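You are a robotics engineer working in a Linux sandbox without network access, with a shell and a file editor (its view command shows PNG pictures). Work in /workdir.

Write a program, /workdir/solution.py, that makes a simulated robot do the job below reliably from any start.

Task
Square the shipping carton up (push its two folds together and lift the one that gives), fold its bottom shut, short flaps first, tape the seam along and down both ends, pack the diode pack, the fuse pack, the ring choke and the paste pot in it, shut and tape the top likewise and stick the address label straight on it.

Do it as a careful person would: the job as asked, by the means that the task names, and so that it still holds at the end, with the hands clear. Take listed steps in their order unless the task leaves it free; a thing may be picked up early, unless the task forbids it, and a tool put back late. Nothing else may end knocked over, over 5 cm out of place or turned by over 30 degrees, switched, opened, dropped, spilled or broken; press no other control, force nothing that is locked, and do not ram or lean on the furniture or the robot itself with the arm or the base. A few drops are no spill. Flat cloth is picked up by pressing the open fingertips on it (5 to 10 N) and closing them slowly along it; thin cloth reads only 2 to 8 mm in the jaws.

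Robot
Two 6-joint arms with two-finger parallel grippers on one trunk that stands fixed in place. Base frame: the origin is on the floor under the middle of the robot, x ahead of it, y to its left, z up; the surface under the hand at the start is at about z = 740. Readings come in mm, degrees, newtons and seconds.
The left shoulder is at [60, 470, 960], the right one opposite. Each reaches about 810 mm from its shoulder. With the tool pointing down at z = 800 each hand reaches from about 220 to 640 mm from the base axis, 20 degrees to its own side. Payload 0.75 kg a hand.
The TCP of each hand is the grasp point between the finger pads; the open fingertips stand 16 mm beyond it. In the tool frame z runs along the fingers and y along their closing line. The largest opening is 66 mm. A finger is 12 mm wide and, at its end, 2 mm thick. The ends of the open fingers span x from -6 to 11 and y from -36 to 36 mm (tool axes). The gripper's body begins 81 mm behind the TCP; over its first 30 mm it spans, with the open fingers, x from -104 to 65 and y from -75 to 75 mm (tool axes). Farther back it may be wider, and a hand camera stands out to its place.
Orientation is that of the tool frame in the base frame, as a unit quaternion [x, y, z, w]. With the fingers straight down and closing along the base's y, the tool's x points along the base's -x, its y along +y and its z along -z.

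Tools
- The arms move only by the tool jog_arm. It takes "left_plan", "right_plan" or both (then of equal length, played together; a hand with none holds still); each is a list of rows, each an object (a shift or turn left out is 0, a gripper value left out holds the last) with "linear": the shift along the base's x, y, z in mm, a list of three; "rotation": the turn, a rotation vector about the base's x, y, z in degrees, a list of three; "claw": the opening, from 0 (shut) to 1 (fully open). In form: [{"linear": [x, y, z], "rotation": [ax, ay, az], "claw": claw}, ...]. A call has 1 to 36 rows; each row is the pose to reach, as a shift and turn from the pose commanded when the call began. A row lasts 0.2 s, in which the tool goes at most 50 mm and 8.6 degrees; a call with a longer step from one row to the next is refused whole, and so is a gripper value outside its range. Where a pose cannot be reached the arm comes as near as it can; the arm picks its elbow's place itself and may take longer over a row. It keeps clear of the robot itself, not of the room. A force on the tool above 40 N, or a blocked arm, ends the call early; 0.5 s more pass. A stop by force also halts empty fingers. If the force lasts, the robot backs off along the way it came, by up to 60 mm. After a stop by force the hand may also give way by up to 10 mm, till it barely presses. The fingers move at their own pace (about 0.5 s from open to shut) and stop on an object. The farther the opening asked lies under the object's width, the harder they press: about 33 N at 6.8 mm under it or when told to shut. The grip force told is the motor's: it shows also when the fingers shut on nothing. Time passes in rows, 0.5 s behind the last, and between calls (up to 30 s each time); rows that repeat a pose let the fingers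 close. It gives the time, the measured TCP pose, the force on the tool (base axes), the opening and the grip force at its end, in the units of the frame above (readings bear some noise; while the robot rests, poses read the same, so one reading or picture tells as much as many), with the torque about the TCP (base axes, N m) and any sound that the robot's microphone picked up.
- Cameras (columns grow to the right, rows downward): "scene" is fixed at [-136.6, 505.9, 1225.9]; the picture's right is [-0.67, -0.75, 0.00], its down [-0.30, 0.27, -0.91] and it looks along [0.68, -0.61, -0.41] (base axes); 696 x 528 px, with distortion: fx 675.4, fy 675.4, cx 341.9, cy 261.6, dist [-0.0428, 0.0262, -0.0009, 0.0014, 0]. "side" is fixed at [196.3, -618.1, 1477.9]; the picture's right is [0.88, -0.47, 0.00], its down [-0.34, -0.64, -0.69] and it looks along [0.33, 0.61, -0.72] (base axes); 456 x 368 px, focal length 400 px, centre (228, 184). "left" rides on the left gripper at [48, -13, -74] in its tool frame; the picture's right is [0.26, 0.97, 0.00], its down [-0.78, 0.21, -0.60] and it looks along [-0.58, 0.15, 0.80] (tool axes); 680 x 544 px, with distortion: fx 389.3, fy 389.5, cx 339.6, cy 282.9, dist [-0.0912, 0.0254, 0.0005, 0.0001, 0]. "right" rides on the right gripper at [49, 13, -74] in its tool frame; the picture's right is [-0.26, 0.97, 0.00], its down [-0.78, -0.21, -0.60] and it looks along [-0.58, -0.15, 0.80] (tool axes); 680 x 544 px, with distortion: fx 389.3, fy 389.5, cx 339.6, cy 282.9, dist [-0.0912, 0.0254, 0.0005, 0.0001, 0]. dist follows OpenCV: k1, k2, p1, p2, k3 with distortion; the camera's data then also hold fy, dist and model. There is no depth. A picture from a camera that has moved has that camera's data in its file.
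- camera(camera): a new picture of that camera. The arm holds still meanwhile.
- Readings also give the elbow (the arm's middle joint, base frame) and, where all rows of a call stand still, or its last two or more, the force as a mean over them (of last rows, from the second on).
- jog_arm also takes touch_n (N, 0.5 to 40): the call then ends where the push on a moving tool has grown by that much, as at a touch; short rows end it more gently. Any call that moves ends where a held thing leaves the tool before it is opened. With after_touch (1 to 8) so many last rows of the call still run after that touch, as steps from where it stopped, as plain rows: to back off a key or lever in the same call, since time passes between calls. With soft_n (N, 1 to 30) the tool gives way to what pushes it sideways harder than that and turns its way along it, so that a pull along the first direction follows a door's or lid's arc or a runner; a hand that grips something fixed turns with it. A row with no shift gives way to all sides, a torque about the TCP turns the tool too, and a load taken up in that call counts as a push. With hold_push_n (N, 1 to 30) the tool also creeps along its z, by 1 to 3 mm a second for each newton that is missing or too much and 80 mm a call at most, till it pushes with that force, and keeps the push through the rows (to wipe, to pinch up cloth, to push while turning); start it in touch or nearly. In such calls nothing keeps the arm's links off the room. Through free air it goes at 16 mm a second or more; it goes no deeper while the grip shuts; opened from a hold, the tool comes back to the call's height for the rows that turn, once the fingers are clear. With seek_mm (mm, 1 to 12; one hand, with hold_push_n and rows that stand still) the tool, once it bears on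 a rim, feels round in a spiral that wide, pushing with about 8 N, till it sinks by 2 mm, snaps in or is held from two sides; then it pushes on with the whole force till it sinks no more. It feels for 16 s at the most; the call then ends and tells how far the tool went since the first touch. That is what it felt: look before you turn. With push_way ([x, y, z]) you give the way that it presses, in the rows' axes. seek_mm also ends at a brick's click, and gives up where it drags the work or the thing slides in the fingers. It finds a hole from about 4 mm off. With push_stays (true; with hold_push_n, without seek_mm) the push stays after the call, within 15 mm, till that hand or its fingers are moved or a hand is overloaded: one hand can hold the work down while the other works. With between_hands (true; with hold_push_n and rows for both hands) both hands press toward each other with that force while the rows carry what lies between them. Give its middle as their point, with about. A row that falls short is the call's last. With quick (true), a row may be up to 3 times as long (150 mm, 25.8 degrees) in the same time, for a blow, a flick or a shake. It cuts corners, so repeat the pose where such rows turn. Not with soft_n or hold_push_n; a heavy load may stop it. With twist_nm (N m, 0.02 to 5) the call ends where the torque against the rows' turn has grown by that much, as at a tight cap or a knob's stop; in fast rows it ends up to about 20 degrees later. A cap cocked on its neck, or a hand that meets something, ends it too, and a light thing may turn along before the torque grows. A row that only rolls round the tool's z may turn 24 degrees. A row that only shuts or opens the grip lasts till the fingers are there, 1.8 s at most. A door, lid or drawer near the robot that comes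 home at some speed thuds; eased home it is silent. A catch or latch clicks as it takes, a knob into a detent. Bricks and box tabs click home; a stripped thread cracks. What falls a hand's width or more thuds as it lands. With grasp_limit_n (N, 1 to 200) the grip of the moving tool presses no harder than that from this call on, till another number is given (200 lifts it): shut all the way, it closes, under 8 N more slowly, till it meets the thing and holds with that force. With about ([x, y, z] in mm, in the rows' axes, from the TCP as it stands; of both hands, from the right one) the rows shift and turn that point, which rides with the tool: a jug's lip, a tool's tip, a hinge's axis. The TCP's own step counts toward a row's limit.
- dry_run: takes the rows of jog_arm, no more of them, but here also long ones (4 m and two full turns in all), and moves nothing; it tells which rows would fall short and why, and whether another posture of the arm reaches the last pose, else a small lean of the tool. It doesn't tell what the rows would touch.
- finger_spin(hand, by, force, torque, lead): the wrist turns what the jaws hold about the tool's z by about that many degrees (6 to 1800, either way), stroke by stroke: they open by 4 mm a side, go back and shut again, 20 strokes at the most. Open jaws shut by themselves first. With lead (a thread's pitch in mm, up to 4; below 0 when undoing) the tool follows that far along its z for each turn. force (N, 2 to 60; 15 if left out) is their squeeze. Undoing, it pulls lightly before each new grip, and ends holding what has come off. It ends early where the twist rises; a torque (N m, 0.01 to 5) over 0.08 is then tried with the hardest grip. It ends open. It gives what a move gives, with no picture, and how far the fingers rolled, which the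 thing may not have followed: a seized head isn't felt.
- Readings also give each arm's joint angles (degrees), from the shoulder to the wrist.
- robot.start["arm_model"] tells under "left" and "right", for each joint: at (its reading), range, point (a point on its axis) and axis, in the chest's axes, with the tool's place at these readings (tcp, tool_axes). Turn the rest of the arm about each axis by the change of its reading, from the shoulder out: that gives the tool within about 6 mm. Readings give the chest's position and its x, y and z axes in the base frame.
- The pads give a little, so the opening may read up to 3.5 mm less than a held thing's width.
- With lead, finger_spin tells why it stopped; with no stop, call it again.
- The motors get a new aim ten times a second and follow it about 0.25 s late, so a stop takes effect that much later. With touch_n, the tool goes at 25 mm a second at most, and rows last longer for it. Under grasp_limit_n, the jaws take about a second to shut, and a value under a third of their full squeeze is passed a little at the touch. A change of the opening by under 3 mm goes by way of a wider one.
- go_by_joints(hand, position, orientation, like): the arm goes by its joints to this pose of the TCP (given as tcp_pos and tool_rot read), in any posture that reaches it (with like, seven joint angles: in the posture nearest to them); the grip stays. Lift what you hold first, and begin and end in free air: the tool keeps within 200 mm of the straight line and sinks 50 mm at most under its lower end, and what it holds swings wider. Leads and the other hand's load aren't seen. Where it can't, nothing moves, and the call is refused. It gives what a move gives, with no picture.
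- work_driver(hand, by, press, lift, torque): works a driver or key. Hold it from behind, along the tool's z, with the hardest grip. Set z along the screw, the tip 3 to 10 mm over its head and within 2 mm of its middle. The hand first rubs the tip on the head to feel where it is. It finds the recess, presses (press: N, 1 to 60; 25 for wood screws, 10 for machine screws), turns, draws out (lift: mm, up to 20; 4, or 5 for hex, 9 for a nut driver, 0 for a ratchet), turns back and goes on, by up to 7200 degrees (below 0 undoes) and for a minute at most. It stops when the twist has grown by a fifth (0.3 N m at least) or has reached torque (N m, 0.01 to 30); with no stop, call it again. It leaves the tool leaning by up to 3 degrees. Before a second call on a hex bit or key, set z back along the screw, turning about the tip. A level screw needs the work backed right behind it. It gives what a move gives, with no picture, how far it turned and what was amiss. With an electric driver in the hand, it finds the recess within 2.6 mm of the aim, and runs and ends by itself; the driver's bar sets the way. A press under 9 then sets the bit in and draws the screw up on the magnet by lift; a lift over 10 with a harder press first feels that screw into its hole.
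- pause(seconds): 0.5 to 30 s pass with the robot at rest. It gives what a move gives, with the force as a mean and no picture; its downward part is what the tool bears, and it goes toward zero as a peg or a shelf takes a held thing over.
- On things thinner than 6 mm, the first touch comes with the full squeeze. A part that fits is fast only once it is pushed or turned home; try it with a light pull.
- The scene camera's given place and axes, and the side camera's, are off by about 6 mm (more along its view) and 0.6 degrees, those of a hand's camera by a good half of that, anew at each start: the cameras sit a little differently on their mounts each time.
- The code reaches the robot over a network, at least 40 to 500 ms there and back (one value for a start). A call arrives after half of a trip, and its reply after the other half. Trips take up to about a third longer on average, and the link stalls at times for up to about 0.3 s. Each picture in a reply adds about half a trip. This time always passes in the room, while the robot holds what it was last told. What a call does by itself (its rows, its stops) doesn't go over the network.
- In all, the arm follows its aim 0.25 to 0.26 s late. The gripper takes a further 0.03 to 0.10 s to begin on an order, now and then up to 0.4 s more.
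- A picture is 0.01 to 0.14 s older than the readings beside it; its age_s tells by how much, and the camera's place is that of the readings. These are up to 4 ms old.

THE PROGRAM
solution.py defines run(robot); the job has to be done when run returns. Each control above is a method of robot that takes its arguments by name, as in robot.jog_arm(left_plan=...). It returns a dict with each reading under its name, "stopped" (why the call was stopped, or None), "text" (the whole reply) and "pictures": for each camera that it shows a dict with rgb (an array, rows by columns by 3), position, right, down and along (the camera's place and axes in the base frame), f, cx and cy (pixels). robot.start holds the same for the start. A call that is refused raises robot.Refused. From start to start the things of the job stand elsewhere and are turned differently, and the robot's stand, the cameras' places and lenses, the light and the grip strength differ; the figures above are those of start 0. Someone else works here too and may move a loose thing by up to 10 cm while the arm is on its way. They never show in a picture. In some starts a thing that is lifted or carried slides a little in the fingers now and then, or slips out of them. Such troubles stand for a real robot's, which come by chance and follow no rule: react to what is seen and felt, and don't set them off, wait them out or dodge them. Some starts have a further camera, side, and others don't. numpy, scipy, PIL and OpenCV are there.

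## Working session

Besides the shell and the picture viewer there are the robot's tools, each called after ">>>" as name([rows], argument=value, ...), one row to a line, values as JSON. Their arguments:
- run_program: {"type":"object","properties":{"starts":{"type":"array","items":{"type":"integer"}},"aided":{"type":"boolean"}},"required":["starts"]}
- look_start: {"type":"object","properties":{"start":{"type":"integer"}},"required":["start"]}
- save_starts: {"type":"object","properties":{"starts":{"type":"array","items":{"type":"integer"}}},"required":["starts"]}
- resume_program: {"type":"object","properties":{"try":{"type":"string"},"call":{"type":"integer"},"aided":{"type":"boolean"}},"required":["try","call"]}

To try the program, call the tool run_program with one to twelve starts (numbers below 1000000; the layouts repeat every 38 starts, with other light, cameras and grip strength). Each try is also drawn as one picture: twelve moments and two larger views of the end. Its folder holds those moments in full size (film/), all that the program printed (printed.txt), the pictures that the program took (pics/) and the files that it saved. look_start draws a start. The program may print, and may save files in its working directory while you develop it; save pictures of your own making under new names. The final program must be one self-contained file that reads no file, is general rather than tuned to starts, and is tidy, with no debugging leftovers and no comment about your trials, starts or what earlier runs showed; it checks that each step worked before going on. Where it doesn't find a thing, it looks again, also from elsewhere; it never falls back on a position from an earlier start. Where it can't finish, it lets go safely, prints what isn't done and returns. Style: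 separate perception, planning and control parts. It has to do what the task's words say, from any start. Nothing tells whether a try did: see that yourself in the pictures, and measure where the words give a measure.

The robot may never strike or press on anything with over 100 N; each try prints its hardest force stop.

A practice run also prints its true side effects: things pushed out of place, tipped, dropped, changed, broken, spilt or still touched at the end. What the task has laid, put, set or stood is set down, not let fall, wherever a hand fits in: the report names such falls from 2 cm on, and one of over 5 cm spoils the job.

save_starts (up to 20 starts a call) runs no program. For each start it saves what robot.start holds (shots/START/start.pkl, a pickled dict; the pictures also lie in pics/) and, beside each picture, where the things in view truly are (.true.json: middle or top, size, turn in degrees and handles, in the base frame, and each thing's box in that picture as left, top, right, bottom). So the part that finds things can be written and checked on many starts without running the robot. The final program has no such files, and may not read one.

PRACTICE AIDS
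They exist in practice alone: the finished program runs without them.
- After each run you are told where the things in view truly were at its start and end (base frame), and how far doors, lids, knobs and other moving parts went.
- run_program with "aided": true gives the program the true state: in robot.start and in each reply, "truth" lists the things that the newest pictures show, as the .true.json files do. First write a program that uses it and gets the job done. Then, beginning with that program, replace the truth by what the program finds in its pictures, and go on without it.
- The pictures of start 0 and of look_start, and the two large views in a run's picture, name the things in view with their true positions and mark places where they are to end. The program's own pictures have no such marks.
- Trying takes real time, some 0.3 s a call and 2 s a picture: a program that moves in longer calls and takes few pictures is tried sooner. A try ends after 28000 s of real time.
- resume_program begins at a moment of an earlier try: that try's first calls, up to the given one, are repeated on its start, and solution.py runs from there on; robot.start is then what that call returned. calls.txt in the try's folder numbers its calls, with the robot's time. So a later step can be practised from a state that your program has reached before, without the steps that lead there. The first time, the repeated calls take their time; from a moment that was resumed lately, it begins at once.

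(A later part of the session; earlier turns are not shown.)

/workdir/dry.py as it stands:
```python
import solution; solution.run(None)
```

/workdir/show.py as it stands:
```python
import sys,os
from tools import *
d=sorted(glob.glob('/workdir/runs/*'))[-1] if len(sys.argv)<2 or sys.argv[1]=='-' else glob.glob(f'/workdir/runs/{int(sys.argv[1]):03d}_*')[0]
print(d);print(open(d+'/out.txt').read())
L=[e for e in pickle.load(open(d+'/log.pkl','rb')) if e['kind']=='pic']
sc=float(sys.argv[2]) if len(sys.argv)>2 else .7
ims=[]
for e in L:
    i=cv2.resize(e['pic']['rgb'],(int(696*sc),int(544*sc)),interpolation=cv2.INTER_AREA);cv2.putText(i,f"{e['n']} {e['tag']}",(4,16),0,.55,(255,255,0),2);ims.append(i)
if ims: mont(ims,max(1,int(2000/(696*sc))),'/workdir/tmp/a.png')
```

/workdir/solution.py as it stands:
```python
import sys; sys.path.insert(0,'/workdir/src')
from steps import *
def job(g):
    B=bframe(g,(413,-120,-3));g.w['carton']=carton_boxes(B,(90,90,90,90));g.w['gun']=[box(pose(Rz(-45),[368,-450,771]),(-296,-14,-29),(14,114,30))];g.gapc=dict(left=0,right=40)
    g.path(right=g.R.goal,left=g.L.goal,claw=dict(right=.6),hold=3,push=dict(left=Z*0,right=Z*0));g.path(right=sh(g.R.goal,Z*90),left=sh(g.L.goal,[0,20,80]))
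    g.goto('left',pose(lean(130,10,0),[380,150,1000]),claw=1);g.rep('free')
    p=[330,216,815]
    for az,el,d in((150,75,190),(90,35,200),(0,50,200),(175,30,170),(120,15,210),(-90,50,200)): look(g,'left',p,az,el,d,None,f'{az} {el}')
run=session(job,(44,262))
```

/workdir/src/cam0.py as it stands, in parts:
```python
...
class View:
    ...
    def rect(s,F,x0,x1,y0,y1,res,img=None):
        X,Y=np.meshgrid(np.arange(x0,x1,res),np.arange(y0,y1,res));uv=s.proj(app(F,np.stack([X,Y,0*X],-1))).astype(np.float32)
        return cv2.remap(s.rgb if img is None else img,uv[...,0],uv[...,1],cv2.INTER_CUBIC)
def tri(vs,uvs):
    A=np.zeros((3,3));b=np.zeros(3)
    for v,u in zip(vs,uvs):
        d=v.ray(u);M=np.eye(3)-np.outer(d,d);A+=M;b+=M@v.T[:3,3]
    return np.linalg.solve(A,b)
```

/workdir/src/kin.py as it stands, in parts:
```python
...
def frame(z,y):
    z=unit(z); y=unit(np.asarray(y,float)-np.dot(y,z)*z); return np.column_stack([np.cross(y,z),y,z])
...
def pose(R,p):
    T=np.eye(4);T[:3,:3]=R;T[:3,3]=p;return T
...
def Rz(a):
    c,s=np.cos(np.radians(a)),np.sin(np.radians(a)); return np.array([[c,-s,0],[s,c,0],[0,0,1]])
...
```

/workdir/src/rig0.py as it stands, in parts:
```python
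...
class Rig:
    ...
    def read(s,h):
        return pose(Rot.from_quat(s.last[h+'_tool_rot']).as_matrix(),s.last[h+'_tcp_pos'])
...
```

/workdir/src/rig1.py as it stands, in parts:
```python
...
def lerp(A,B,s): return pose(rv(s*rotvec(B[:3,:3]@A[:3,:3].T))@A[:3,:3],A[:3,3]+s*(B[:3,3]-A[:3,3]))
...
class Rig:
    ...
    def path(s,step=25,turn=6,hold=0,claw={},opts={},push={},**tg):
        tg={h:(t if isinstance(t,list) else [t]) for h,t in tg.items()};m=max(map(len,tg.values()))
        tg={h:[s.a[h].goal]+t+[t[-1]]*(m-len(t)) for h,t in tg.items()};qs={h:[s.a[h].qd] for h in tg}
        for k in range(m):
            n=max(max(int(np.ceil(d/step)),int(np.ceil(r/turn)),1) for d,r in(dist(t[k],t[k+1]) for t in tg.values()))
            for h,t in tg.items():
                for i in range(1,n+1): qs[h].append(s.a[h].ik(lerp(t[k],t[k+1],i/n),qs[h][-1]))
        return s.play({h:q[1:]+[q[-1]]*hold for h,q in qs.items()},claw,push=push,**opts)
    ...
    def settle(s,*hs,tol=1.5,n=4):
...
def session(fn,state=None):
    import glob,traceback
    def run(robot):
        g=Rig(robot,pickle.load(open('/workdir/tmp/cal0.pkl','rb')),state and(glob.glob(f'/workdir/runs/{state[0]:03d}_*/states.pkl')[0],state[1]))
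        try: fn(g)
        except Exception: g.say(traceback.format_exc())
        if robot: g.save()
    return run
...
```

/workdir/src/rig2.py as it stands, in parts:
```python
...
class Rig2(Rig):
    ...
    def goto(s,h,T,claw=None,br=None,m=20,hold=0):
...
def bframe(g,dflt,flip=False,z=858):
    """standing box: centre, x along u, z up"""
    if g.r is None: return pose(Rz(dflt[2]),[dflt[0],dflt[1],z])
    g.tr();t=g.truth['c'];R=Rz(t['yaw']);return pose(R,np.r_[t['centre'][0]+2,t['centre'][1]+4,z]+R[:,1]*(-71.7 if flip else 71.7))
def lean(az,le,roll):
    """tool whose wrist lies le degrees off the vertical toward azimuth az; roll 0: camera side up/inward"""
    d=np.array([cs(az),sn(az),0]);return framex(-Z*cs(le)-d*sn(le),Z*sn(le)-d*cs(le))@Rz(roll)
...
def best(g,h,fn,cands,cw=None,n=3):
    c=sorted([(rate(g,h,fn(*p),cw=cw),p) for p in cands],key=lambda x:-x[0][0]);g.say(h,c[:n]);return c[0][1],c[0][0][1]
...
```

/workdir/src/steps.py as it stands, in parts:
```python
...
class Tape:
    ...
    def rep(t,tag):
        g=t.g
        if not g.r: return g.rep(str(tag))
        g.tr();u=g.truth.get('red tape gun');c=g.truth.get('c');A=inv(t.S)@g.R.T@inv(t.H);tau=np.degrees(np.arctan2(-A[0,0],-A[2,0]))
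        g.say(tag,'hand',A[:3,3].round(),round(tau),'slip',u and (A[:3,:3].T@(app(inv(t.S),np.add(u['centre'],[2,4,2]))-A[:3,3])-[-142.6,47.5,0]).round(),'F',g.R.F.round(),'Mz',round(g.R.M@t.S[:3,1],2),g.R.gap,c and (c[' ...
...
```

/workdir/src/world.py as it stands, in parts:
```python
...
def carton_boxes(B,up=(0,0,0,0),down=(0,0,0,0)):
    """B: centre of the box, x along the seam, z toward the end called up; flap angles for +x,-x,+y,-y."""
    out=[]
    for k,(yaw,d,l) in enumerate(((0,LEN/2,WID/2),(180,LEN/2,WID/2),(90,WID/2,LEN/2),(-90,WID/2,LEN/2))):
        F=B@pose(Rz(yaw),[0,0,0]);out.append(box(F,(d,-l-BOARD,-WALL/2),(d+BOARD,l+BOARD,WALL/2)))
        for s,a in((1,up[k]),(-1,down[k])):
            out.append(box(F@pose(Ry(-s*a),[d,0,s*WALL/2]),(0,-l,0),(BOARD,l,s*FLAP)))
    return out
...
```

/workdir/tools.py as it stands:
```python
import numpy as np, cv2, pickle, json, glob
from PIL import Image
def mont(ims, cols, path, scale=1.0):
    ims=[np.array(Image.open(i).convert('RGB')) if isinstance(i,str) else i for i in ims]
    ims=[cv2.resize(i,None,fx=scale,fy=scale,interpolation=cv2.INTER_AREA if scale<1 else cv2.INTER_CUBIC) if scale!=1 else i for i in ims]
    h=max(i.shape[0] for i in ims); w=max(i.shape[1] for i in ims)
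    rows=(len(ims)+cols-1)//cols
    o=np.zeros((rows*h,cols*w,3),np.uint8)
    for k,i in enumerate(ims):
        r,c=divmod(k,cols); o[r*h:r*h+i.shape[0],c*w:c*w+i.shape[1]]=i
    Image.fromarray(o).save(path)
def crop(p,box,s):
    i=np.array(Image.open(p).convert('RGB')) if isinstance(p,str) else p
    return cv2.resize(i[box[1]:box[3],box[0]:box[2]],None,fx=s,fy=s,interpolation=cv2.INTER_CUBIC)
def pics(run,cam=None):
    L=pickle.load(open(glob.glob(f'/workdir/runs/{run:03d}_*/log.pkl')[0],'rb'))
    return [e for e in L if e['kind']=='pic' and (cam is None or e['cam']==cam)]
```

```bash
cd /workdir; python3 show.py - .9
```

```text
/workdir/runs/045_start0
264 Traceback (most recent call last):
  File "/workdir/src/rig2.py", line 71, in run
    try: fn(g)
         ~~^^^
  File "solution.py", line 6, in job
    g.goto('left',pose(lean(130,10,0),[380,150,1000]),claw=1);g.rep('free')
    ~~~~~~^^^^^^^^^^^^^^^^^^^^^^^^^^^^^^^^^^^^^^^^^^^^^^^^^^^
  File "/workdir/src/rig2.py", line 32, in goto
    if not c: raise RuntimeError(f'goto: no ik {h} {T[:3,3]} {ik_all(h,T)}')
              ^^^^^^^^^^^^^^^^^^^^^^^^^^^^^^^^^^^^^^^^^^^^^^^^^^^^^^^^^^^^^^
RuntimeError: goto: no ik left [ 380.  150. 1000.] [array([ 44.6,  12.1,  86.3,   1. ,  71.6, 174.4]), array([  44.6,   12.1,   86.3, -179. ,  -71.6,   -5.6])]
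```

View /workdir/tmp/a.png

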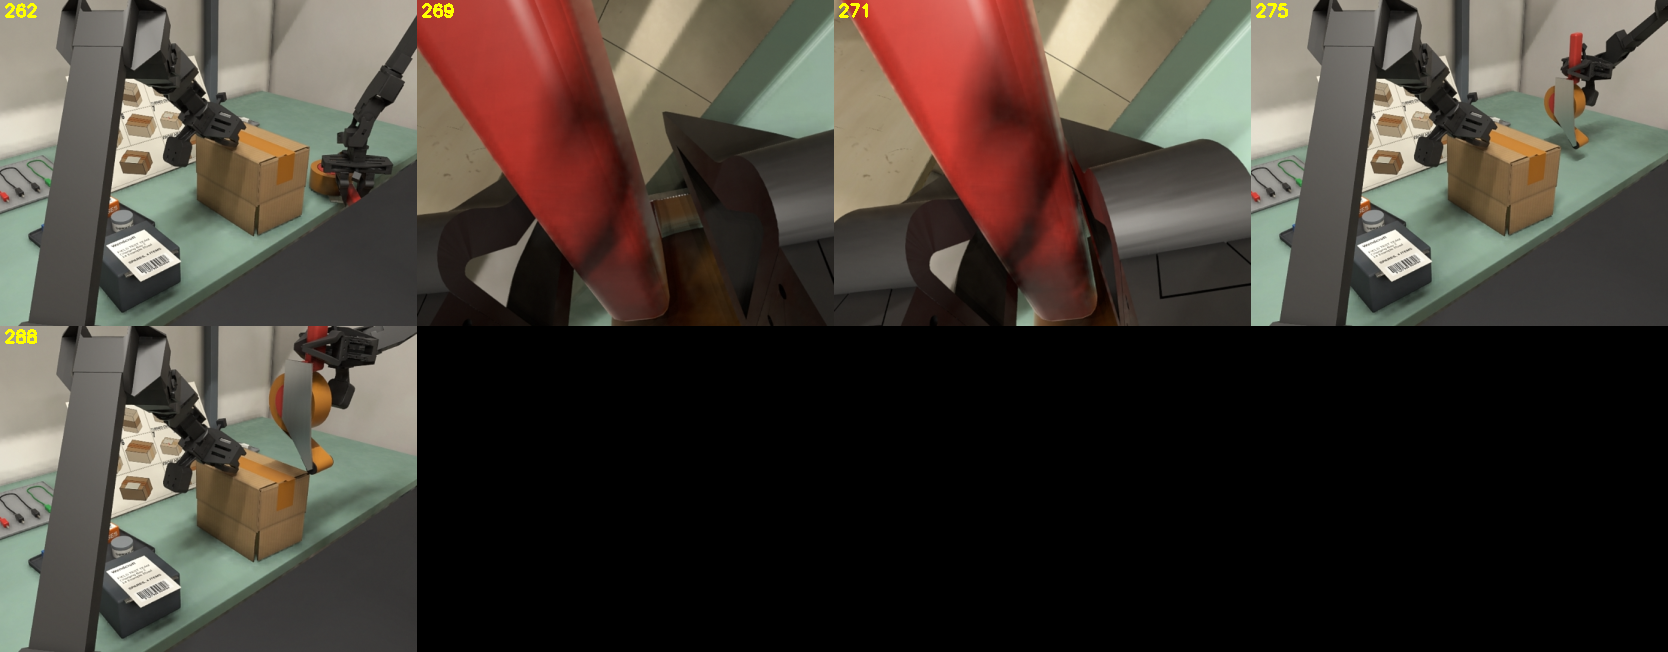

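```bash
cd /workdir; sed -i "s/g.goto('left',pose(lean(130,10,0),\[380,150,1000\]),claw=1)/g.goto('left',pose(lean(130,10,180),[380,150,1000]),claw=1)/" solution.py; python3 dry.py
```

```text
262   near right gun.fing:-32@0/4
262   near right gun.fing:-32@0/4
262 free [45. 12. 86.  1. 69. -4.] [ 42.  -2. 136.  -3.  48.  86.]
```

>>> resume_program(try="044_start0", call=262, aided=true)

```text
start 0: the program ran to its end; ended at 642 s after 15 calls; force stops 0; side effects: none; picture: runs/046_start0/film.png
truly, at the start (base frame, mm): shipping carton middle [476.0, -103.0, 742.0], turned -80.0 degrees; diode pack middle [593.0, 246.0, 759.0], turned -83.0 degrees; shipping carton inside top [437.0, -110.0, 813.0], turned -80.0 degrees; fuse pack middle [604.0, 150.0, 760.0], turned -83.0 degrees; ring choke middle [517.0, 240.0, 756.0], turned -83.0 degrees; paste pot middle [528.0, 146.0, 760.0], turned -83.0 degrees; address label middle [344.0, 214.0, 815.0], turned -93.0 degrees; label feeder middle [370.0, 213.0, 777.0], turned -93.0 degrees; shipping carton left bottom flap middle [395.0, -87.0, 748.0], turned to 0.0 degrees (shut 90.0, open 0.0); shipping carton front bottom flap middle [396.0, -117.0, 742.0], turned to 0.0 degrees (shut 90.0, open 0.0); shipping carton left wall middle [471.0, -74.0, 748.0], turned to 2.0 degrees (shut 90.0, open 0.0); shipping carton back bottom flap middle [419.0, -255.0, 751.0], turned to 0.0 degrees (shut 90.0, open 0.0); goods tray middle [560.0, 200.0, 746.0], turned -83.0 degrees; shipping carton left top flap middle [548.0, -61.0, 748.0], turned to 0.0 degrees (shut 90.0, open 0.0); shipping carton right bottom flap middle [428.0, -284.0, 744.0], turned to -0.0 degrees (shut 90.0, open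 0.0); shipping carton back wall middle [499.0, -241.0, 751.0], turned to 178.0 degrees (shut 90.0, open 0.0)
truly, at the end (base frame, mm): shipping carton middle [407.0, -195.0, 856.0], turned -3.0 degrees; diode pack middle [593.0, 246.0, 759.0], turned -83.0 degrees; shipping carton inside top [411.0, -123.0, 896.0], turned -3.0 degrees; fuse pack middle [604.0, 150.0, 760.0], turned -83.0 degrees; ring choke middle [517.0, 240.0, 756.0], turned -83.0 degrees; paste pot middle [528.0, 146.0, 760.0], turned -83.0 degrees; address label middle [344.0, 214.0, 815.0], turned -93.0 degrees; red tape gun middle [303.0, -331.0, 769.0], turned -46.0 degrees; label feeder middle [370.0, 213.0, 777.0], turned -93.0 degrees; shipping carton left wall middle [313.0, -117.0, 856.0], turned to 87.2 degrees (shut 90.0, open 0.0); shipping carton front top flap middle [407.0, -194.0, 775.0], turned to 1.4 degrees (shut 90.0, open 0.0); shipping carton left bottom flap middle [348.0, -121.0, 898.0], turned to 89.9 degrees (shut 90.0, open 0.0); shipping carton left top flap middle [313.0, -117.0, 779.0], turned to 0.0 degrees (shut 90.0, open 0.0); shipping carton front bottom flap middle [409.0, -159.0, 902.0], turned to 90.2 degrees (shut 90.0, open 0.0); shipping carton back wall middle [422.0, -52.0, 856.0], turned to 92.8 degrees (shut 90.0, open 0.0); shipping carton back bottom flap middle [420.0, -88.0, 902.0], turned to 90.2 degrees (shut 90.0, open 0.0)
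truly, parts that move: shipping carton left bottom flap turns from 90 (shut) to 0 (open) degrees: 0 at the start, 0 to 89.9 on the way, 89.9 at the end; shipping carton front bottom flap turns from 90 (shut) to 0 (open) degrees: 0 at the start, 0 to 90.2 on the way, 90.2 at the end; shipping carton left wall turns from 90 (shut) to 0 (open) degrees: 2 at the start, 2 to 87.2 on the way, 87.2 at the end; shipping carton back bottom flap turns from 90 (shut) to 0 (open) degrees: 0 at the start, 0 to 90.2 on the way, 90.2 at the end; shipping carton left top flap turns from 90 (shut) to 0 (open) degrees: 0 at the start, 0 to 0 on the way, 0 at the end; shipping carton right bottom flap turns from 90 (shut) to 0 (open) degrees: -0 at the start, -0 to 89.9 on the way, 89.9 at the end; shipping carton back wall turns from 90 (shut) to 0 (open) degrees: 178 at the start, 92.8 to 178 on the way, 92.8 at the end; shipping carton back top flap turns from 90 (shut) to 0 (open) degrees: -0.9 at the start, -0.9 to -0.6 on the way, -0.6 at the end
```

```bash
cd /workdir; python3 show.py - .9
```

```text
/workdir/runs/046_start0
265 free | l e[-1  0 -1] F[  9 -10   0] gap66 | r e[2 0 1] F[ 0  0 -5] gap40 bbf=90.2 fbf=90.2 ftf=1.4 lbf=89.9 lw=87.2 rbf=89.9 c[407.0, -195.0, 856.0]y-3.0t90
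```

View /workdir/tmp/a.png

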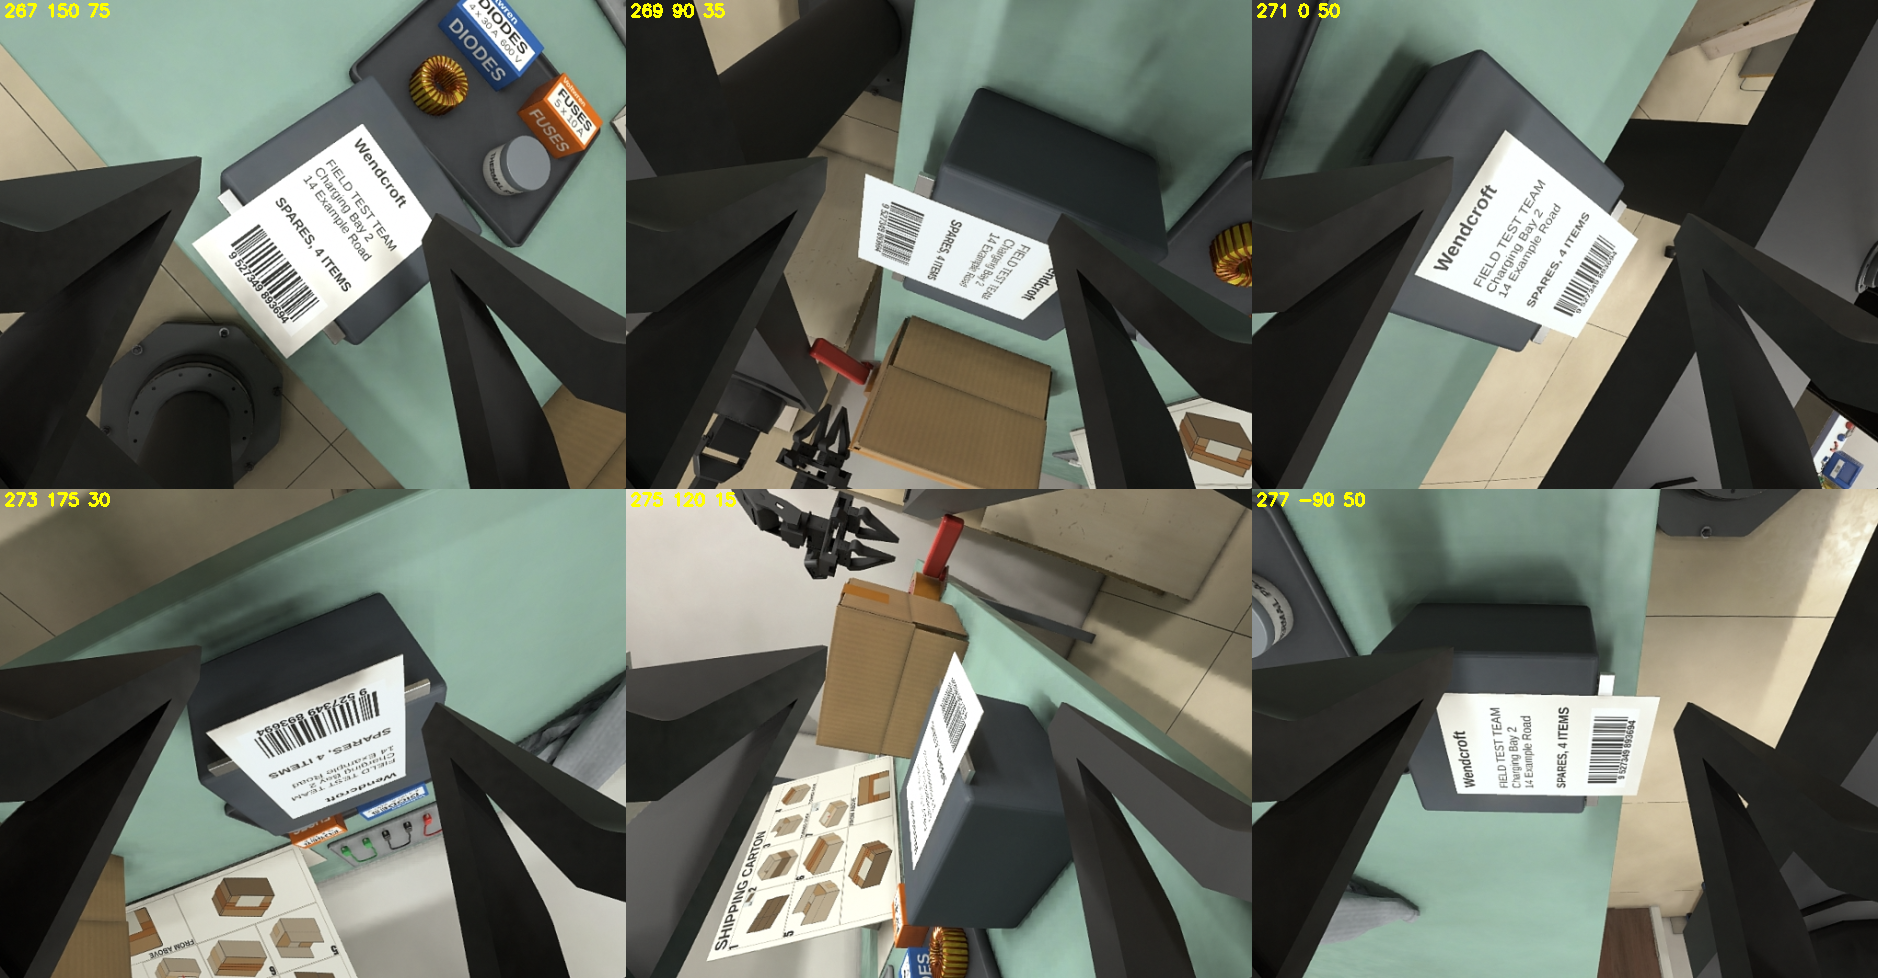

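```bash
cd /workdir; cat > tmp/m.py <<'E'
import sys;sys.path.insert(0,'/workdir/src');sys.path.insert(0,'/workdir')
from cam0 import *
import tools
V=[View(e['pic'],e['T']) for e in tools.pics(46)]
o=[(0,0),(626,0),(1252,0),(0,489),(626,489),(1252,489)]
def P(*a): return tri([V[k] for k,_,_ in a],[np.array([(x-o[k][0])*680/626,(y-o[k][1])*544/489]) for k,x,y in a])
print('corner NL',P((0,192,242),(1,866,175),(2,1577,338),(3,403,656),(5,1659,697)))
print('corner NR',P((0,286,357),(1,859,259),(2,1637,238),(3,207,732),(5,1638,795)))
print('corner FL',P((0,363,124),(2,1415,275),(5,1442,693)))
print('corner FR',P((1,1029,319),(2,1505,131),(5,1456,793)))
print('bar L front',P((0,218,197),(1,920,176),(5,1614,675)),'bar L back',P((0,229,190),(1,934,178),(5,1600,675)))
F=pose(np.column_stack([[0,-1,0],[-1,0,0],[0,0,-1]]),[0,0,835])
tools.mont([V[2].rect(F,-500,100,-400,0,1.5),View(pickle.load(open('/workdir/shots/0/start.pkl','rb'))['pictures']['side']).rect(F,-500,100,-400,0,1.5)],2,'/workdir/tmp/a.png')
E
python3 tmp/m.py
cat > solution.py <<'E'
import sys; sys.path.insert(0,'/workdir/src')
from steps import *
def job(g):
    B=bframe(g,(413,-120,-3));g.w['carton']=carton_boxes(B,(90,90,90,90));g.w['gun']=[box(pose(Rz(-45),[368,-450,771]),(-296,-14,-29),(14,114,30))];g.gapc=dict(left=30,right=0)
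    g.watch=('address label',);g.w['feeder']=[box(pose(Rz(-93),[372,217,742]),(-60,-60,0),(60,59,75))]
    L=pose(Rz(-3),[289,221,817]);t=50
    pin=lambda L,t,ro,d=0:L@tip(frame([cs(t),0,-sn(t)],[ro*sn(t),0,ro*cs(t)]),[13-d*cs(t),0,d*sn(t)])
    (ro,),br=best(g,'left',lambda ro:[pin(L,t,ro,40),pin(L,t,ro),pin(B@pose(Rz(0),[-57,20,55]),t,ro)],[(1,),(-1,)])
    g.goto('left',pin(L,t,ro,40),claw=.4,br=br);g.path(left=pin(L,t,ro),step=6);g.settle('left');g.pic('left','at')
    g.path(left=g.L.goal,claw=dict(left=0),hold=4);g.rep('shut','left');g.pic('left','shut');g.pic('scene')
    g.path(left=sh(g.L.goal,[-5,0,20]),step=4);g.rep('up','left');g.pic('left','up');g.pic('scene')
    g.path(left=sh(g.L.goal,[0,0,60]),step=8);g.rep('up','left');g.pic('left','up2');g.pic('scene')
    g.path(left=sh(g.L.goal,[0,0,100]),step=12);g.rep('up','left');g.pic('scene')
run=session(job,(46,277))
E
python3 dry.py
```

```text
corner NL [280.4 246.6 802.5]
corner NR [287.3 195.3 832.2]
corner FL [405.1 242.1 786. ]
corner FR [393.2 203.  840.7]
bar L front [305.3 237.5 765.9] bar L back [314.  237.9 763.9]
277 left [((-47, -1, 'jump'), (-1,)), ((-52, 1, 'jump'), (1,))]
277 settle 0 [array([0., 0.])]
277 shut [ 67.  11. 140. 103. -38.  43.]
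277 up [ 68.   6. 140. 109. -40.  37.]
277 up [ 68.  -4. 136. 124. -46.  17.]
277 up [ 68. -15. 125. 138. -61.  -4.]
```

```bash
cd /workdir; python3 - <<'E'
s=open('tmp/m.py').read()
s=s.replace("(5,1659,697)","@1").replace("(5,1638,795)","(5,1659,697)").replace("@1","(5,1638,795)").replace("(5,1442,693)","@1").replace("(5,1456,793)","(5,1442,693)").replace("@1","(5,1456,793)").replace(",(5,1614,675)","").replace(",(5,1600,675)","")
open('tmp/m.py','w').write(s)
E
python3 tmp/m.py
```

```text
corner NL [285.1 259.  816.2]
corner NR [283.3 183.3 816. ]
corner FL [398.8 254.5 817.8]
corner FR [395.8 180.7 815.3]
bar L front [310.7 269.7 815.5] bar L back [317.1 269.6 813.7]
```

```bash
cd /workdir; python3 - <<'E'
s=open('solution.py').read()
s=s.replace("L=pose(Rz(-3),[289,221,817])","L=pose(Rz(-2),[284,221,816])").replace("[13-d*cs(t)","[15-d*cs(t)").replace("pin(L,t,ro),pin(B@pose(Rz(0),[-57,20,55]),t,ro)]","pin(L,t,ro)]+[pin(lerp(sh(L,Z*100),B@pose(Rz(0),[-57,20,55]),s),t,ro) for s in np.linspace(0,1,8)]").replace("(46,277)","(46,265)")
open('solution.py','w').write(s)
E
python3 dry.py
```

```text
265 left [((6, -1, 'elbow'), (-1,)), ((0, 1, 'elbow'), (1,))]
265 settle 0 [array([0., 0.])]
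265 shut [ 68.  11. 140. 104. -39.  44.]
265 up [ 69.   7. 140. 110. -41.  37.]
265 up [ 69.  -4. 136. 124. -47.  19.]
265 up [ 69. -15. 125. 137. -62.  -3.]
```

>>> resume_program(try="046_start0", call=265, aided=true)

```text
start 0: the program ran to its end; ended at 622 s after 20 calls; force stops 0; side effects: parcel label is still touched; picture: runs/047_start0/film.png
truly, at the start (base frame, mm): shipping carton middle [476.0, -103.0, 742.0], turned -80.0 degrees; diode pack middle [593.0, 246.0, 759.0], turned -83.0 degrees; shipping carton inside top [437.0, -110.0, 813.0], turned -80.0 degrees; fuse pack middle [604.0, 150.0, 760.0], turned -83.0 degrees; ring choke middle [517.0, 240.0, 756.0], turned -83.0 degrees; paste pot middle [528.0, 146.0, 760.0], turned -83.0 degrees; address label middle [344.0, 214.0, 815.0], turned -93.0 degrees; label feeder middle [370.0, 213.0, 777.0], turned -93.0 degrees; shipping carton left bottom flap middle [395.0, -87.0, 748.0], turned to 0.0 degrees (shut 90.0, open 0.0); shipping carton front bottom flap middle [396.0, -117.0, 742.0], turned to 0.0 degrees (shut 90.0, open 0.0); shipping carton left wall middle [471.0, -74.0, 748.0], turned to 2.0 degrees (shut 90.0, open 0.0); shipping carton back bottom flap middle [419.0, -255.0, 751.0], turned to 0.0 degrees (shut 90.0, open 0.0); goods tray middle [560.0, 200.0, 746.0], turned -83.0 degrees; shipping carton left top flap middle [548.0, -61.0, 748.0], turned to 0.0 degrees (shut 90.0, open 0.0); shipping carton right bottom flap middle [428.0, -284.0, 744.0], turned to -0.0 degrees (shut 90.0, open 0.0); shipping carton back wall middle [499.0, -241.0, 751.0], turned to 178.0 degrees (shut 90.0, open 0.0)
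truly, at the end (base frame, mm): shipping carton middle [407.0, -195.0, 856.0], turned -3.0 degrees; diode pack middle [593.0, 246.0, 759.0], turned -83.0 degrees; shipping carton inside top [411.0, -123.0, 896.0], turned -3.0 degrees; fuse pack middle [604.0, 150.0, 760.0], turned -83.0 degrees; ring choke middle [517.0, 240.0, 756.0], turned -83.0 degrees; paste pot middle [528.0, 146.0, 760.0], turned -83.0 degrees; address label middle [322.0, 216.0, 958.0], turned -92.0 degrees; red tape gun middle [303.0, -331.0, 769.0], turned -46.0 degrees; shipping carton left wall middle [313.0, -117.0, 856.0], turned to 87.2 degrees (shut 90.0, open 0.0); shipping carton front top flap middle [407.0, -194.0, 775.0], turned to 1.4 degrees (shut 90.0, open 0.0); shipping carton left bottom flap middle [348.0, -121.0, 898.0], turned to 89.9 degrees (shut 90.0, open 0.0); shipping carton left top flap middle [313.0, -117.0, 779.0], turned to 0.0 degrees (shut 90.0, open 0.0); shipping carton front bottom flap middle [409.0, -159.0, 902.0], turned to 90.2 degrees (shut 90.0, open 0.0); label feeder middle [371.0, 213.0, 777.0], turned -93.0 degrees; shipping carton back bottom flap middle [420.0, -88.0, 902.0], turned to 90.2 degrees (shut 90.0, open 0.0); shipping carton right bottom flap middle [480.0, -126.0, 898.0], turned to 89.9 degrees (shut 90.0, open 0.0)
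truly, parts that move: shipping carton left bottom flap turns from 90 (shut) to 0 (open) degrees: 0 at the start, 0 to 89.9 on the way, 89.9 at the end; shipping carton front bottom flap turns from 90 (shut) to 0 (open) degrees: 0 at the start, 0 to 90.2 on the way, 90.2 at the end; shipping carton left wall turns from 90 (shut) to 0 (open) degrees: 2 at the start, 2 to 87.2 on the way, 87.2 at the end; shipping carton back bottom flap turns from 90 (shut) to 0 (open) degrees: 0 at the start, 0 to 90.2 on the way, 90.2 at the end; shipping carton left top flap turns from 90 (shut) to 0 (open) degrees: 0 at the start, 0 to 0 on the way, 0 at the end; shipping carton right bottom flap turns from 90 (shut) to 0 (open) degrees: -0 at the start, -0 to 89.9 on the way, 89.9 at the end; shipping carton back wall turns from 90 (shut) to 0 (open) degrees: 178 at the start, 92.8 to 178 on the way, 92.8 at the end; shipping carton back top flap turns from 90 (shut) to 0 (open) degrees: -0.9 at the start, -0.9 to -0.6 on the way, -0.6 at the end
```

```bash
cd /workdir; python3 show.py - .7
```

```text
/workdir/runs/047_start0
265 left [((7, -1, 'elbow'), (-1,)), ((1, 1, 'elbow'), (1,))]
267 joints left [ 0.1  0.2  0.1 -0.4 -0.1  0.7] 1.5 t: 603.1
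273 settle 3 [array([2. , 0.4])]
275 shut | l e[-3 -2 -1] F[-8  5  9] gap10 bbf=90.2 fbf=90.2 ftf=1.4 lbf=89.9 lw=87.2 address label[345.0, 214.0, 817.0]y-93.0t0
278 up | l e[ 1 -5  1] F[ 4 -5 -6] gap0 bbf=90.2 fbf=90.2 ftf=1.4 lbf=89.9 lw=87.2 rbf=89.9 address label[341.0, 212.0, 830.0]y-92.0t2
281 up | l e[ 0 -1  0] F[ 1  0 -7] gap0 bbf=90.2 fbf=90.2 ftf=1.4 lbf=89.9 lw=87.2 rbf=89.9 address label[325.0, 216.0, 860.0]y-92.0t53
284 up | l e[ 0 -1  0] F[ 1 -2 -6] gap0 bbf=90.2 fbf=90.2 ftf=1.4 lbf=89.9 lw=87.2 rbf=89.9 address label[322.0, 216.0, 958.0]y-92.0t59
```

View /workdir/tmp/a.png

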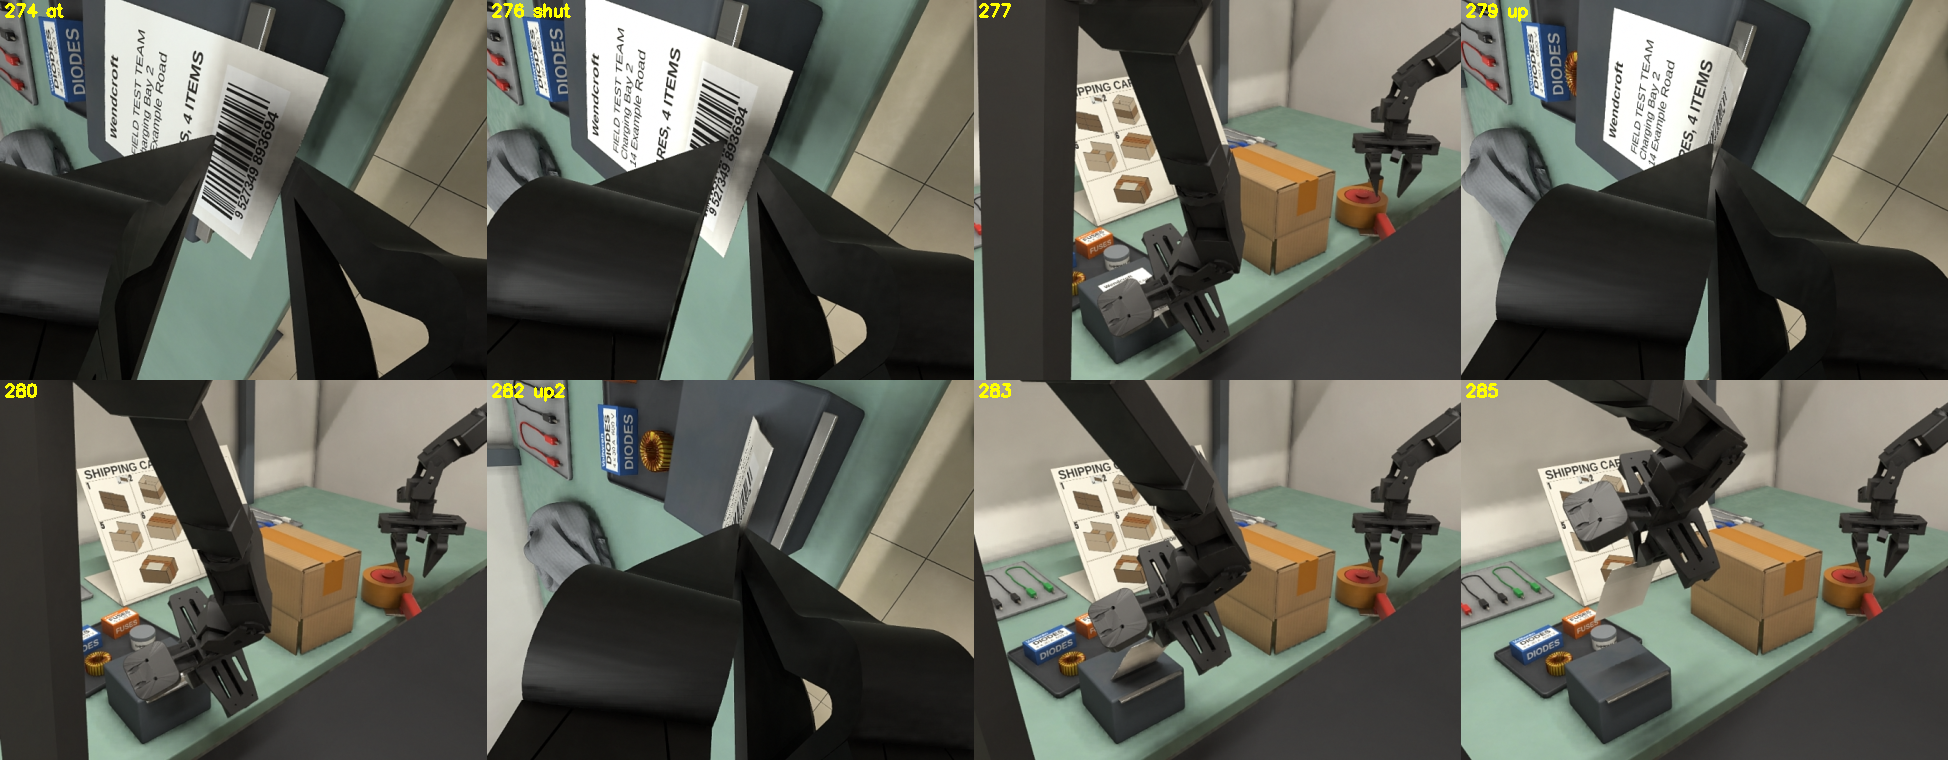

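```bash
cd /workdir
cat > solution.py <<'E'
import sys; sys.path.insert(0,'/workdir/src')
from steps import *
def job(g):
    B=bframe(g,(413,-120,-3));g.w['carton']=carton_boxes(B,(90,90,90,90));g.w['gun']=[box(pose(Rz(-45),[368,-450,771]),(-296,-14,-29),(14,114,30))];g.gapc=dict(left=0,right=0)
    g.watch=('address label',);S=sh(B,Z*49);ro=-1
    pin=lambda u,z,t:S@tip(frame([cs(t),0,-sn(t)],[ro*sn(t),0,ro*cs(t)]),[u,20,z])
    RR=lean(-80,30,180);P=lambda u,z,w=20:tip(RR,app(S,[u,w,z]))
    g.goto('right',P(40,70,-70),claw=0)
    g.path(left=sh(g.L.goal,Z*60));g.path(left=pin(-20,110,40));g.rep('over','left');g.pic('scene');g.pic('right')
    for u,z,t in((-12,76,40),(-22,58,38),(-34,35,36),(-41,15,35),(-42,7,35)):
        g.path(left=pin(u,z,t),step=5,hold=2);g.rep(f'{u} {z}','left')
        if z in(58,35,7): g.pic('right')
    g.path(right=[P(40,30),P(40,1)],step=10);g.path(right=P(40,0),push=dict(right=-Z*8),hold=3);g.rep('press');g.pic('right')
    g.path(left=g.L.goal,claw=dict(left=.15),hold=4);g.rep('open');g.pic('right')
    g.path(left=pin(-75,14,35),step=4,hold=2);g.rep('back');g.pic('right');g.path(left=pin(-110,70,35));g.pic('scene')
    g.path(right=P(-52,0),step=6);g.rep('wiped');g.path(right=P(-52,80),push=dict(right=Z*0));g.rep('off');g.pic('scene');g.pic('right')
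run=session(job,(47,285))
E
python3 dry.py
```

```text
285 Traceback (most recent call last):
  File "/workdir/src/rig2.py", line 71, in run
    try: fn(g)
         ~~^^^
  File "/workdir/solution.py", line 9, in job
    g.path(left=sh(g.L.goal,Z*60));g.path(left=pin(-20,110,40));g.rep('over','left');g.pic('scene');g.pic('right')
                                   ~~~~~~^^^^^^^^^^^^^^^^^^^^^^
  File "/workdir/src/rig1.py", line 88, in path
    for i in range(1,n+1): qs[h].append(s.a[h].ik(lerp(t[k],t[k+1],i/n),qs[h][-1]))
                                        ~~~~~~~~~^^^^^^^^^^^^^^^^^^^^^^^^^^^^^^^^^
  File "/workdir/src/rig1.py", line 32, in ik
    if q is None: raise RuntimeError(f'no ik {s.h} {T[:3,3]} {T[:3,2]}')
                  ^^^^^^^^^^^^^^^^^^^^^^^^^^^^^^^^^^^^^^^^^^^^^^^^^^^^^^
RuntimeError: no ik left [ 382.   -95.6 1027.3] [ 0.8 -0.  -0.6]
```

```bash
cd /workdir; python3 - <<'E'
s=open('solution.py').read()
s=s.replace("S=sh(B,Z*49)","S=sh(B,Z*49)@pose(Rz(-90),[0,0,0])").replace("[u,20,z]","[u,0,z]").replace("w=20:","w=0:").replace("RR=lean(-80,30,180)","RR=lean(-130,30,180)").replace("P(40,70,-70)","P(70,60,-70)")
s=s.replace("g.path(left=sh(g.L.goal,Z*60));g.path(left=pin(-20,110,40))","g.goto('left',pin(-40,110,40),br=-1)")
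open('solution.py','w').write(s)
E
python3 dry.py
```

```text
285 over [  47.   38.   53. -138.  -60. -148.]
285 -12 76 [  49.   44.   48. -139.  -57. -147.]
285 -22 58 [  48.   42.   57. -132.  -53. -155.]
285 -34 35 [  47.   41.   65. -125.  -49. -165.]
285 WARN left margin 3 q5 47 jump 1 [  47.   41.   66. -124.  -48. -166.] [  46.   41.   69. -120.  -47. -172.]
285 -41 15 [  46.   41.   69. -120.  -47. -172.]
285 WARN left margin 2 q5 46 jump 1 [  46.   41.   70. -119.  -46. -172.] [  46.   41.   70. -119.  -46. -173.]
285 -42 7 [  46.   41.   70. -119.  -46. -173.]
285 press [  46.   41.   70. -119.  -46. -173.] [ 39.   9. 111.   8.  32. -20.]
285 WARN left margin 2 q5 46 jump 0 [  46.   41.   70. -119.  -46. -173.] [  46.   41.   70. -119.  -46. -173.]
285 open [  46.   41.   70. -119.  -46. -173.] [ 39.   9. 111.   8.  32. -20.]
285 WARN left margin 29 q5 42 jump 180 [46. 41. 71. 62. 42.  6.] [43. 37. 77. 64. 43.  2.]
285 back [43. 37. 77. 64. 43.  2.] [ 39.   9. 111.   8.  32. -20.]
285 wiped [40. 28. 80. 60. 48.  6.] [48. 20. 95. -1. 37. -4.]
285 off [40. 28. 80. 60. 48.  6.] [48. 16. 86. -2. 51. -3.]
```

```bash
cd /workdir; sed -i "s/,br=-1)/,br=1)/" solution.py; python3 dry.py
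```

```text
285 over [47. 38. 53. 42. 55. 32.]
285 -12 76 [49. 44. 48. 41. 53. 33.]
285 -22 58 [48. 42. 57. 48. 48. 25.]
285 -34 35 [47. 41. 65. 55. 44. 15.]
285 -41 15 [46. 41. 69. 60. 42.  8.]
285 -42 7 [46. 41. 70. 61. 42.  7.]
285 press [46. 41. 70. 61. 42.  7.] [ 39.   9. 111.   8.  32. -20.]
285 open [46. 41. 70. 61. 42.  7.] [ 39.   9. 111.   8.  32. -20.]
285 back [43. 37. 77. 64. 43.  2.] [ 39.   9. 111.   8.  32. -20.]
285 wiped [40. 28. 80. 60. 48.  6.] [48. 20. 95. -1. 37. -4.]
285 off [40. 28. 80. 60. 48.  6.] [48. 16. 86. -2. 51. -3.]
```

>>> resume_program(try="047_start0", call=285, aided=true)

```text
start 0: the program ran to its end; ended at 629 s after 3 calls; force stops 0; side effects: parcel label is still touched; picture: runs/048_start0/film.png
truly, at the start (base frame, mm): shipping carton middle [476.0, -103.0, 742.0], turned -80.0 degrees; diode pack middle [593.0, 246.0, 759.0], turned -83.0 degrees; shipping carton inside top [437.0, -110.0, 813.0], turned -80.0 degrees; fuse pack middle [604.0, 150.0, 760.0], turned -83.0 degrees; ring choke middle [517.0, 240.0, 756.0], turned -83.0 degrees; paste pot middle [528.0, 146.0, 760.0], turned -83.0 degrees; address label middle [344.0, 214.0, 815.0], turned -93.0 degrees; label feeder middle [370.0, 213.0, 777.0], turned -93.0 degrees; shipping carton left bottom flap middle [395.0, -87.0, 748.0], turned to 0.0 degrees (shut 90.0, open 0.0); shipping carton front bottom flap middle [396.0, -117.0, 742.0], turned to 0.0 degrees (shut 90.0, open 0.0); shipping carton left wall middle [471.0, -74.0, 748.0], turned to 2.0 degrees (shut 90.0, open 0.0); shipping carton back bottom flap middle [419.0, -255.0, 751.0], turned to 0.0 degrees (shut 90.0, open 0.0); goods tray middle [560.0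, 200.0, 746.0], turned -83.0 degrees; shipping carton left top flap middle [548.0, -61.0, 748.0], turned to 0.0 degrees (shut 90.0, open 0.0); shipping carton right bottom flap middle [428.0, -284.0, 744.0], turned to -0.0 degrees (shut 90.0, open 0.0); shipping carton back wall middle [499.0, -241.0, 751.0], turned to 178.0 degrees (shut 90.0, open 0.0)
truly, at the end (base frame, mm): shipping carton middle [407.0, -195.0, 856.0], turned -3.0 degrees; diode pack middle [593.0, 246.0, 759.0], turned -83.0 degrees; shipping carton inside top [411.0, -123.0, 896.0], turned -3.0 degrees; fuse pack middle [604.0, 150.0, 760.0], turned -83.0 degrees; ring choke middle [517.0, 240.0, 756.0], turned -83.0 degrees; paste pot middle [528.0, 146.0, 760.0], turned -83.0 degrees; address label middle [422.0, -40.0, 1102.0], turned -130.0 degrees; shipping carton left bottom flap middle [348.0, -121.0, 898.0], turned to 89.9 degrees (shut 90.0, open 0.0); shipping carton front bottom flap middle [409.0, -159.0, 902.0], turned to 90.2 degrees (shut 90.0, open 0.0); shipping carton left wall middle [313.0, -117.0, 856.0], turned to 87.2 degrees (shut 90.0, open 0.0); shipping carton back bottom flap middle [420.0, -88.0, 902.0], turned to 90.2 degrees (shut 90.0, open 0.0); shipping carton right bottom flap middle [480.0, -126.0, 898.0], turned to 89.9 degrees (shut 90.0, open 0.0); shipping carton back wall middle [422.0, -52.0, 856.0], turned to 92.8 degrees (shut 90.0, open 0.0); shipping carton left top flap middle [313.0, -117.0, 779.0], turned to 0.0 degrees (shut 90.0, open 0.0); shipping carton front top flap middle [407.0, -194.0, 775.0], turned to 1.4 degrees (shut 90.0, open 0.0); shipping carton right wall middle [516.0, -129.0, 856.0], turned to 87.2 degrees (shut 90.0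, open 0.0)
truly, parts that move: shipping carton left bottom flap turns from 90 (shut) to 0 (open) degrees: 0 at the start, 0 to 89.9 on the way, 89.9 at the end; shipping carton front bottom flap turns from 90 (shut) to 0 (open) degrees: 0 at the start, 0 to 90.2 on the way, 90.2 at the end; shipping carton left wall turns from 90 (shut) to 0 (open) degrees: 2 at the start, 2 to 87.2 on the way, 87.2 at the end; shipping carton back bottom flap turns from 90 (shut) to 0 (open) degrees: 0 at the start, 0 to 90.2 on the way, 90.2 at the end; shipping carton left top flap turns from 90 (shut) to 0 (open) degrees: 0 at the start, 0 to 0 on the way, 0 at the end; shipping carton right bottom flap turns from 90 (shut) to 0 (open) degrees: -0 at the start, -0 to 89.9 on the way, 89.9 at the end; shipping carton back wall turns from 90 (shut) to 0 (open) degrees: 178 at the start, 92.8 to 178 on the way, 92.8 at the end; shipping carton back top flap turns from 90 (shut) to 0 (open) degrees: -0.9 at the start, -0.9 to -0.6 on the way, -0.6 at the end
```

```bash
cd /workdir; python3 show.py - .7 | sed 's/bbf=.*address/address/'
```

```text
/workdir/runs/048_start0
287 Traceback (most recent call last):
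  File "/workdir/src/rig2.py", line 71, in run
    try: fn(g)
         ~~^^^
  File "solution.py", line 9, in job
    g.goto('left',pin(-40,110,40),br=1);g.rep('over','left');g.pic('scene');g.pic('right')
    ~~~~~~^^^^^^^^^^^^^^^^^^^^^^^^^^^^^
  File "/workdir/src/rig2.py", line 52, in goto
    s.joints(h,p[near[-1]+1]);p=p[near[-1]+1:]
    ~~~~~~~~^^^^^^^^^^^^^^^^^
  File "/workdir/src/rig2.py", line 57, in joints
    t=s.last['t'];rep=s.r.go_by_joints(hand=h,position=a.cmd[:3,3].tolist(),orientation=Rot.from_matrix(a.cmd[:3,:3]).as_quat().tolist(),like=np.insert(q,2,0).tolist());s.took(rep)
                      ~~~~~~~~~~~~~~~~^^^^^^^^^^^^^^^^^^^^^^^^^^^^^^^^^^^^^^^^^^^^^^^^^^^^^^^^^^^^^^^^^^^^^^^^^^^^^^^^^^^^^^^^^^^^^^^^^^^^^^^^^^^^^^^^^^^^^^^^^^^^^^^^^^
           ~~~~~~~~~~~~^^
Refused: it found no way there; nothing moved
```

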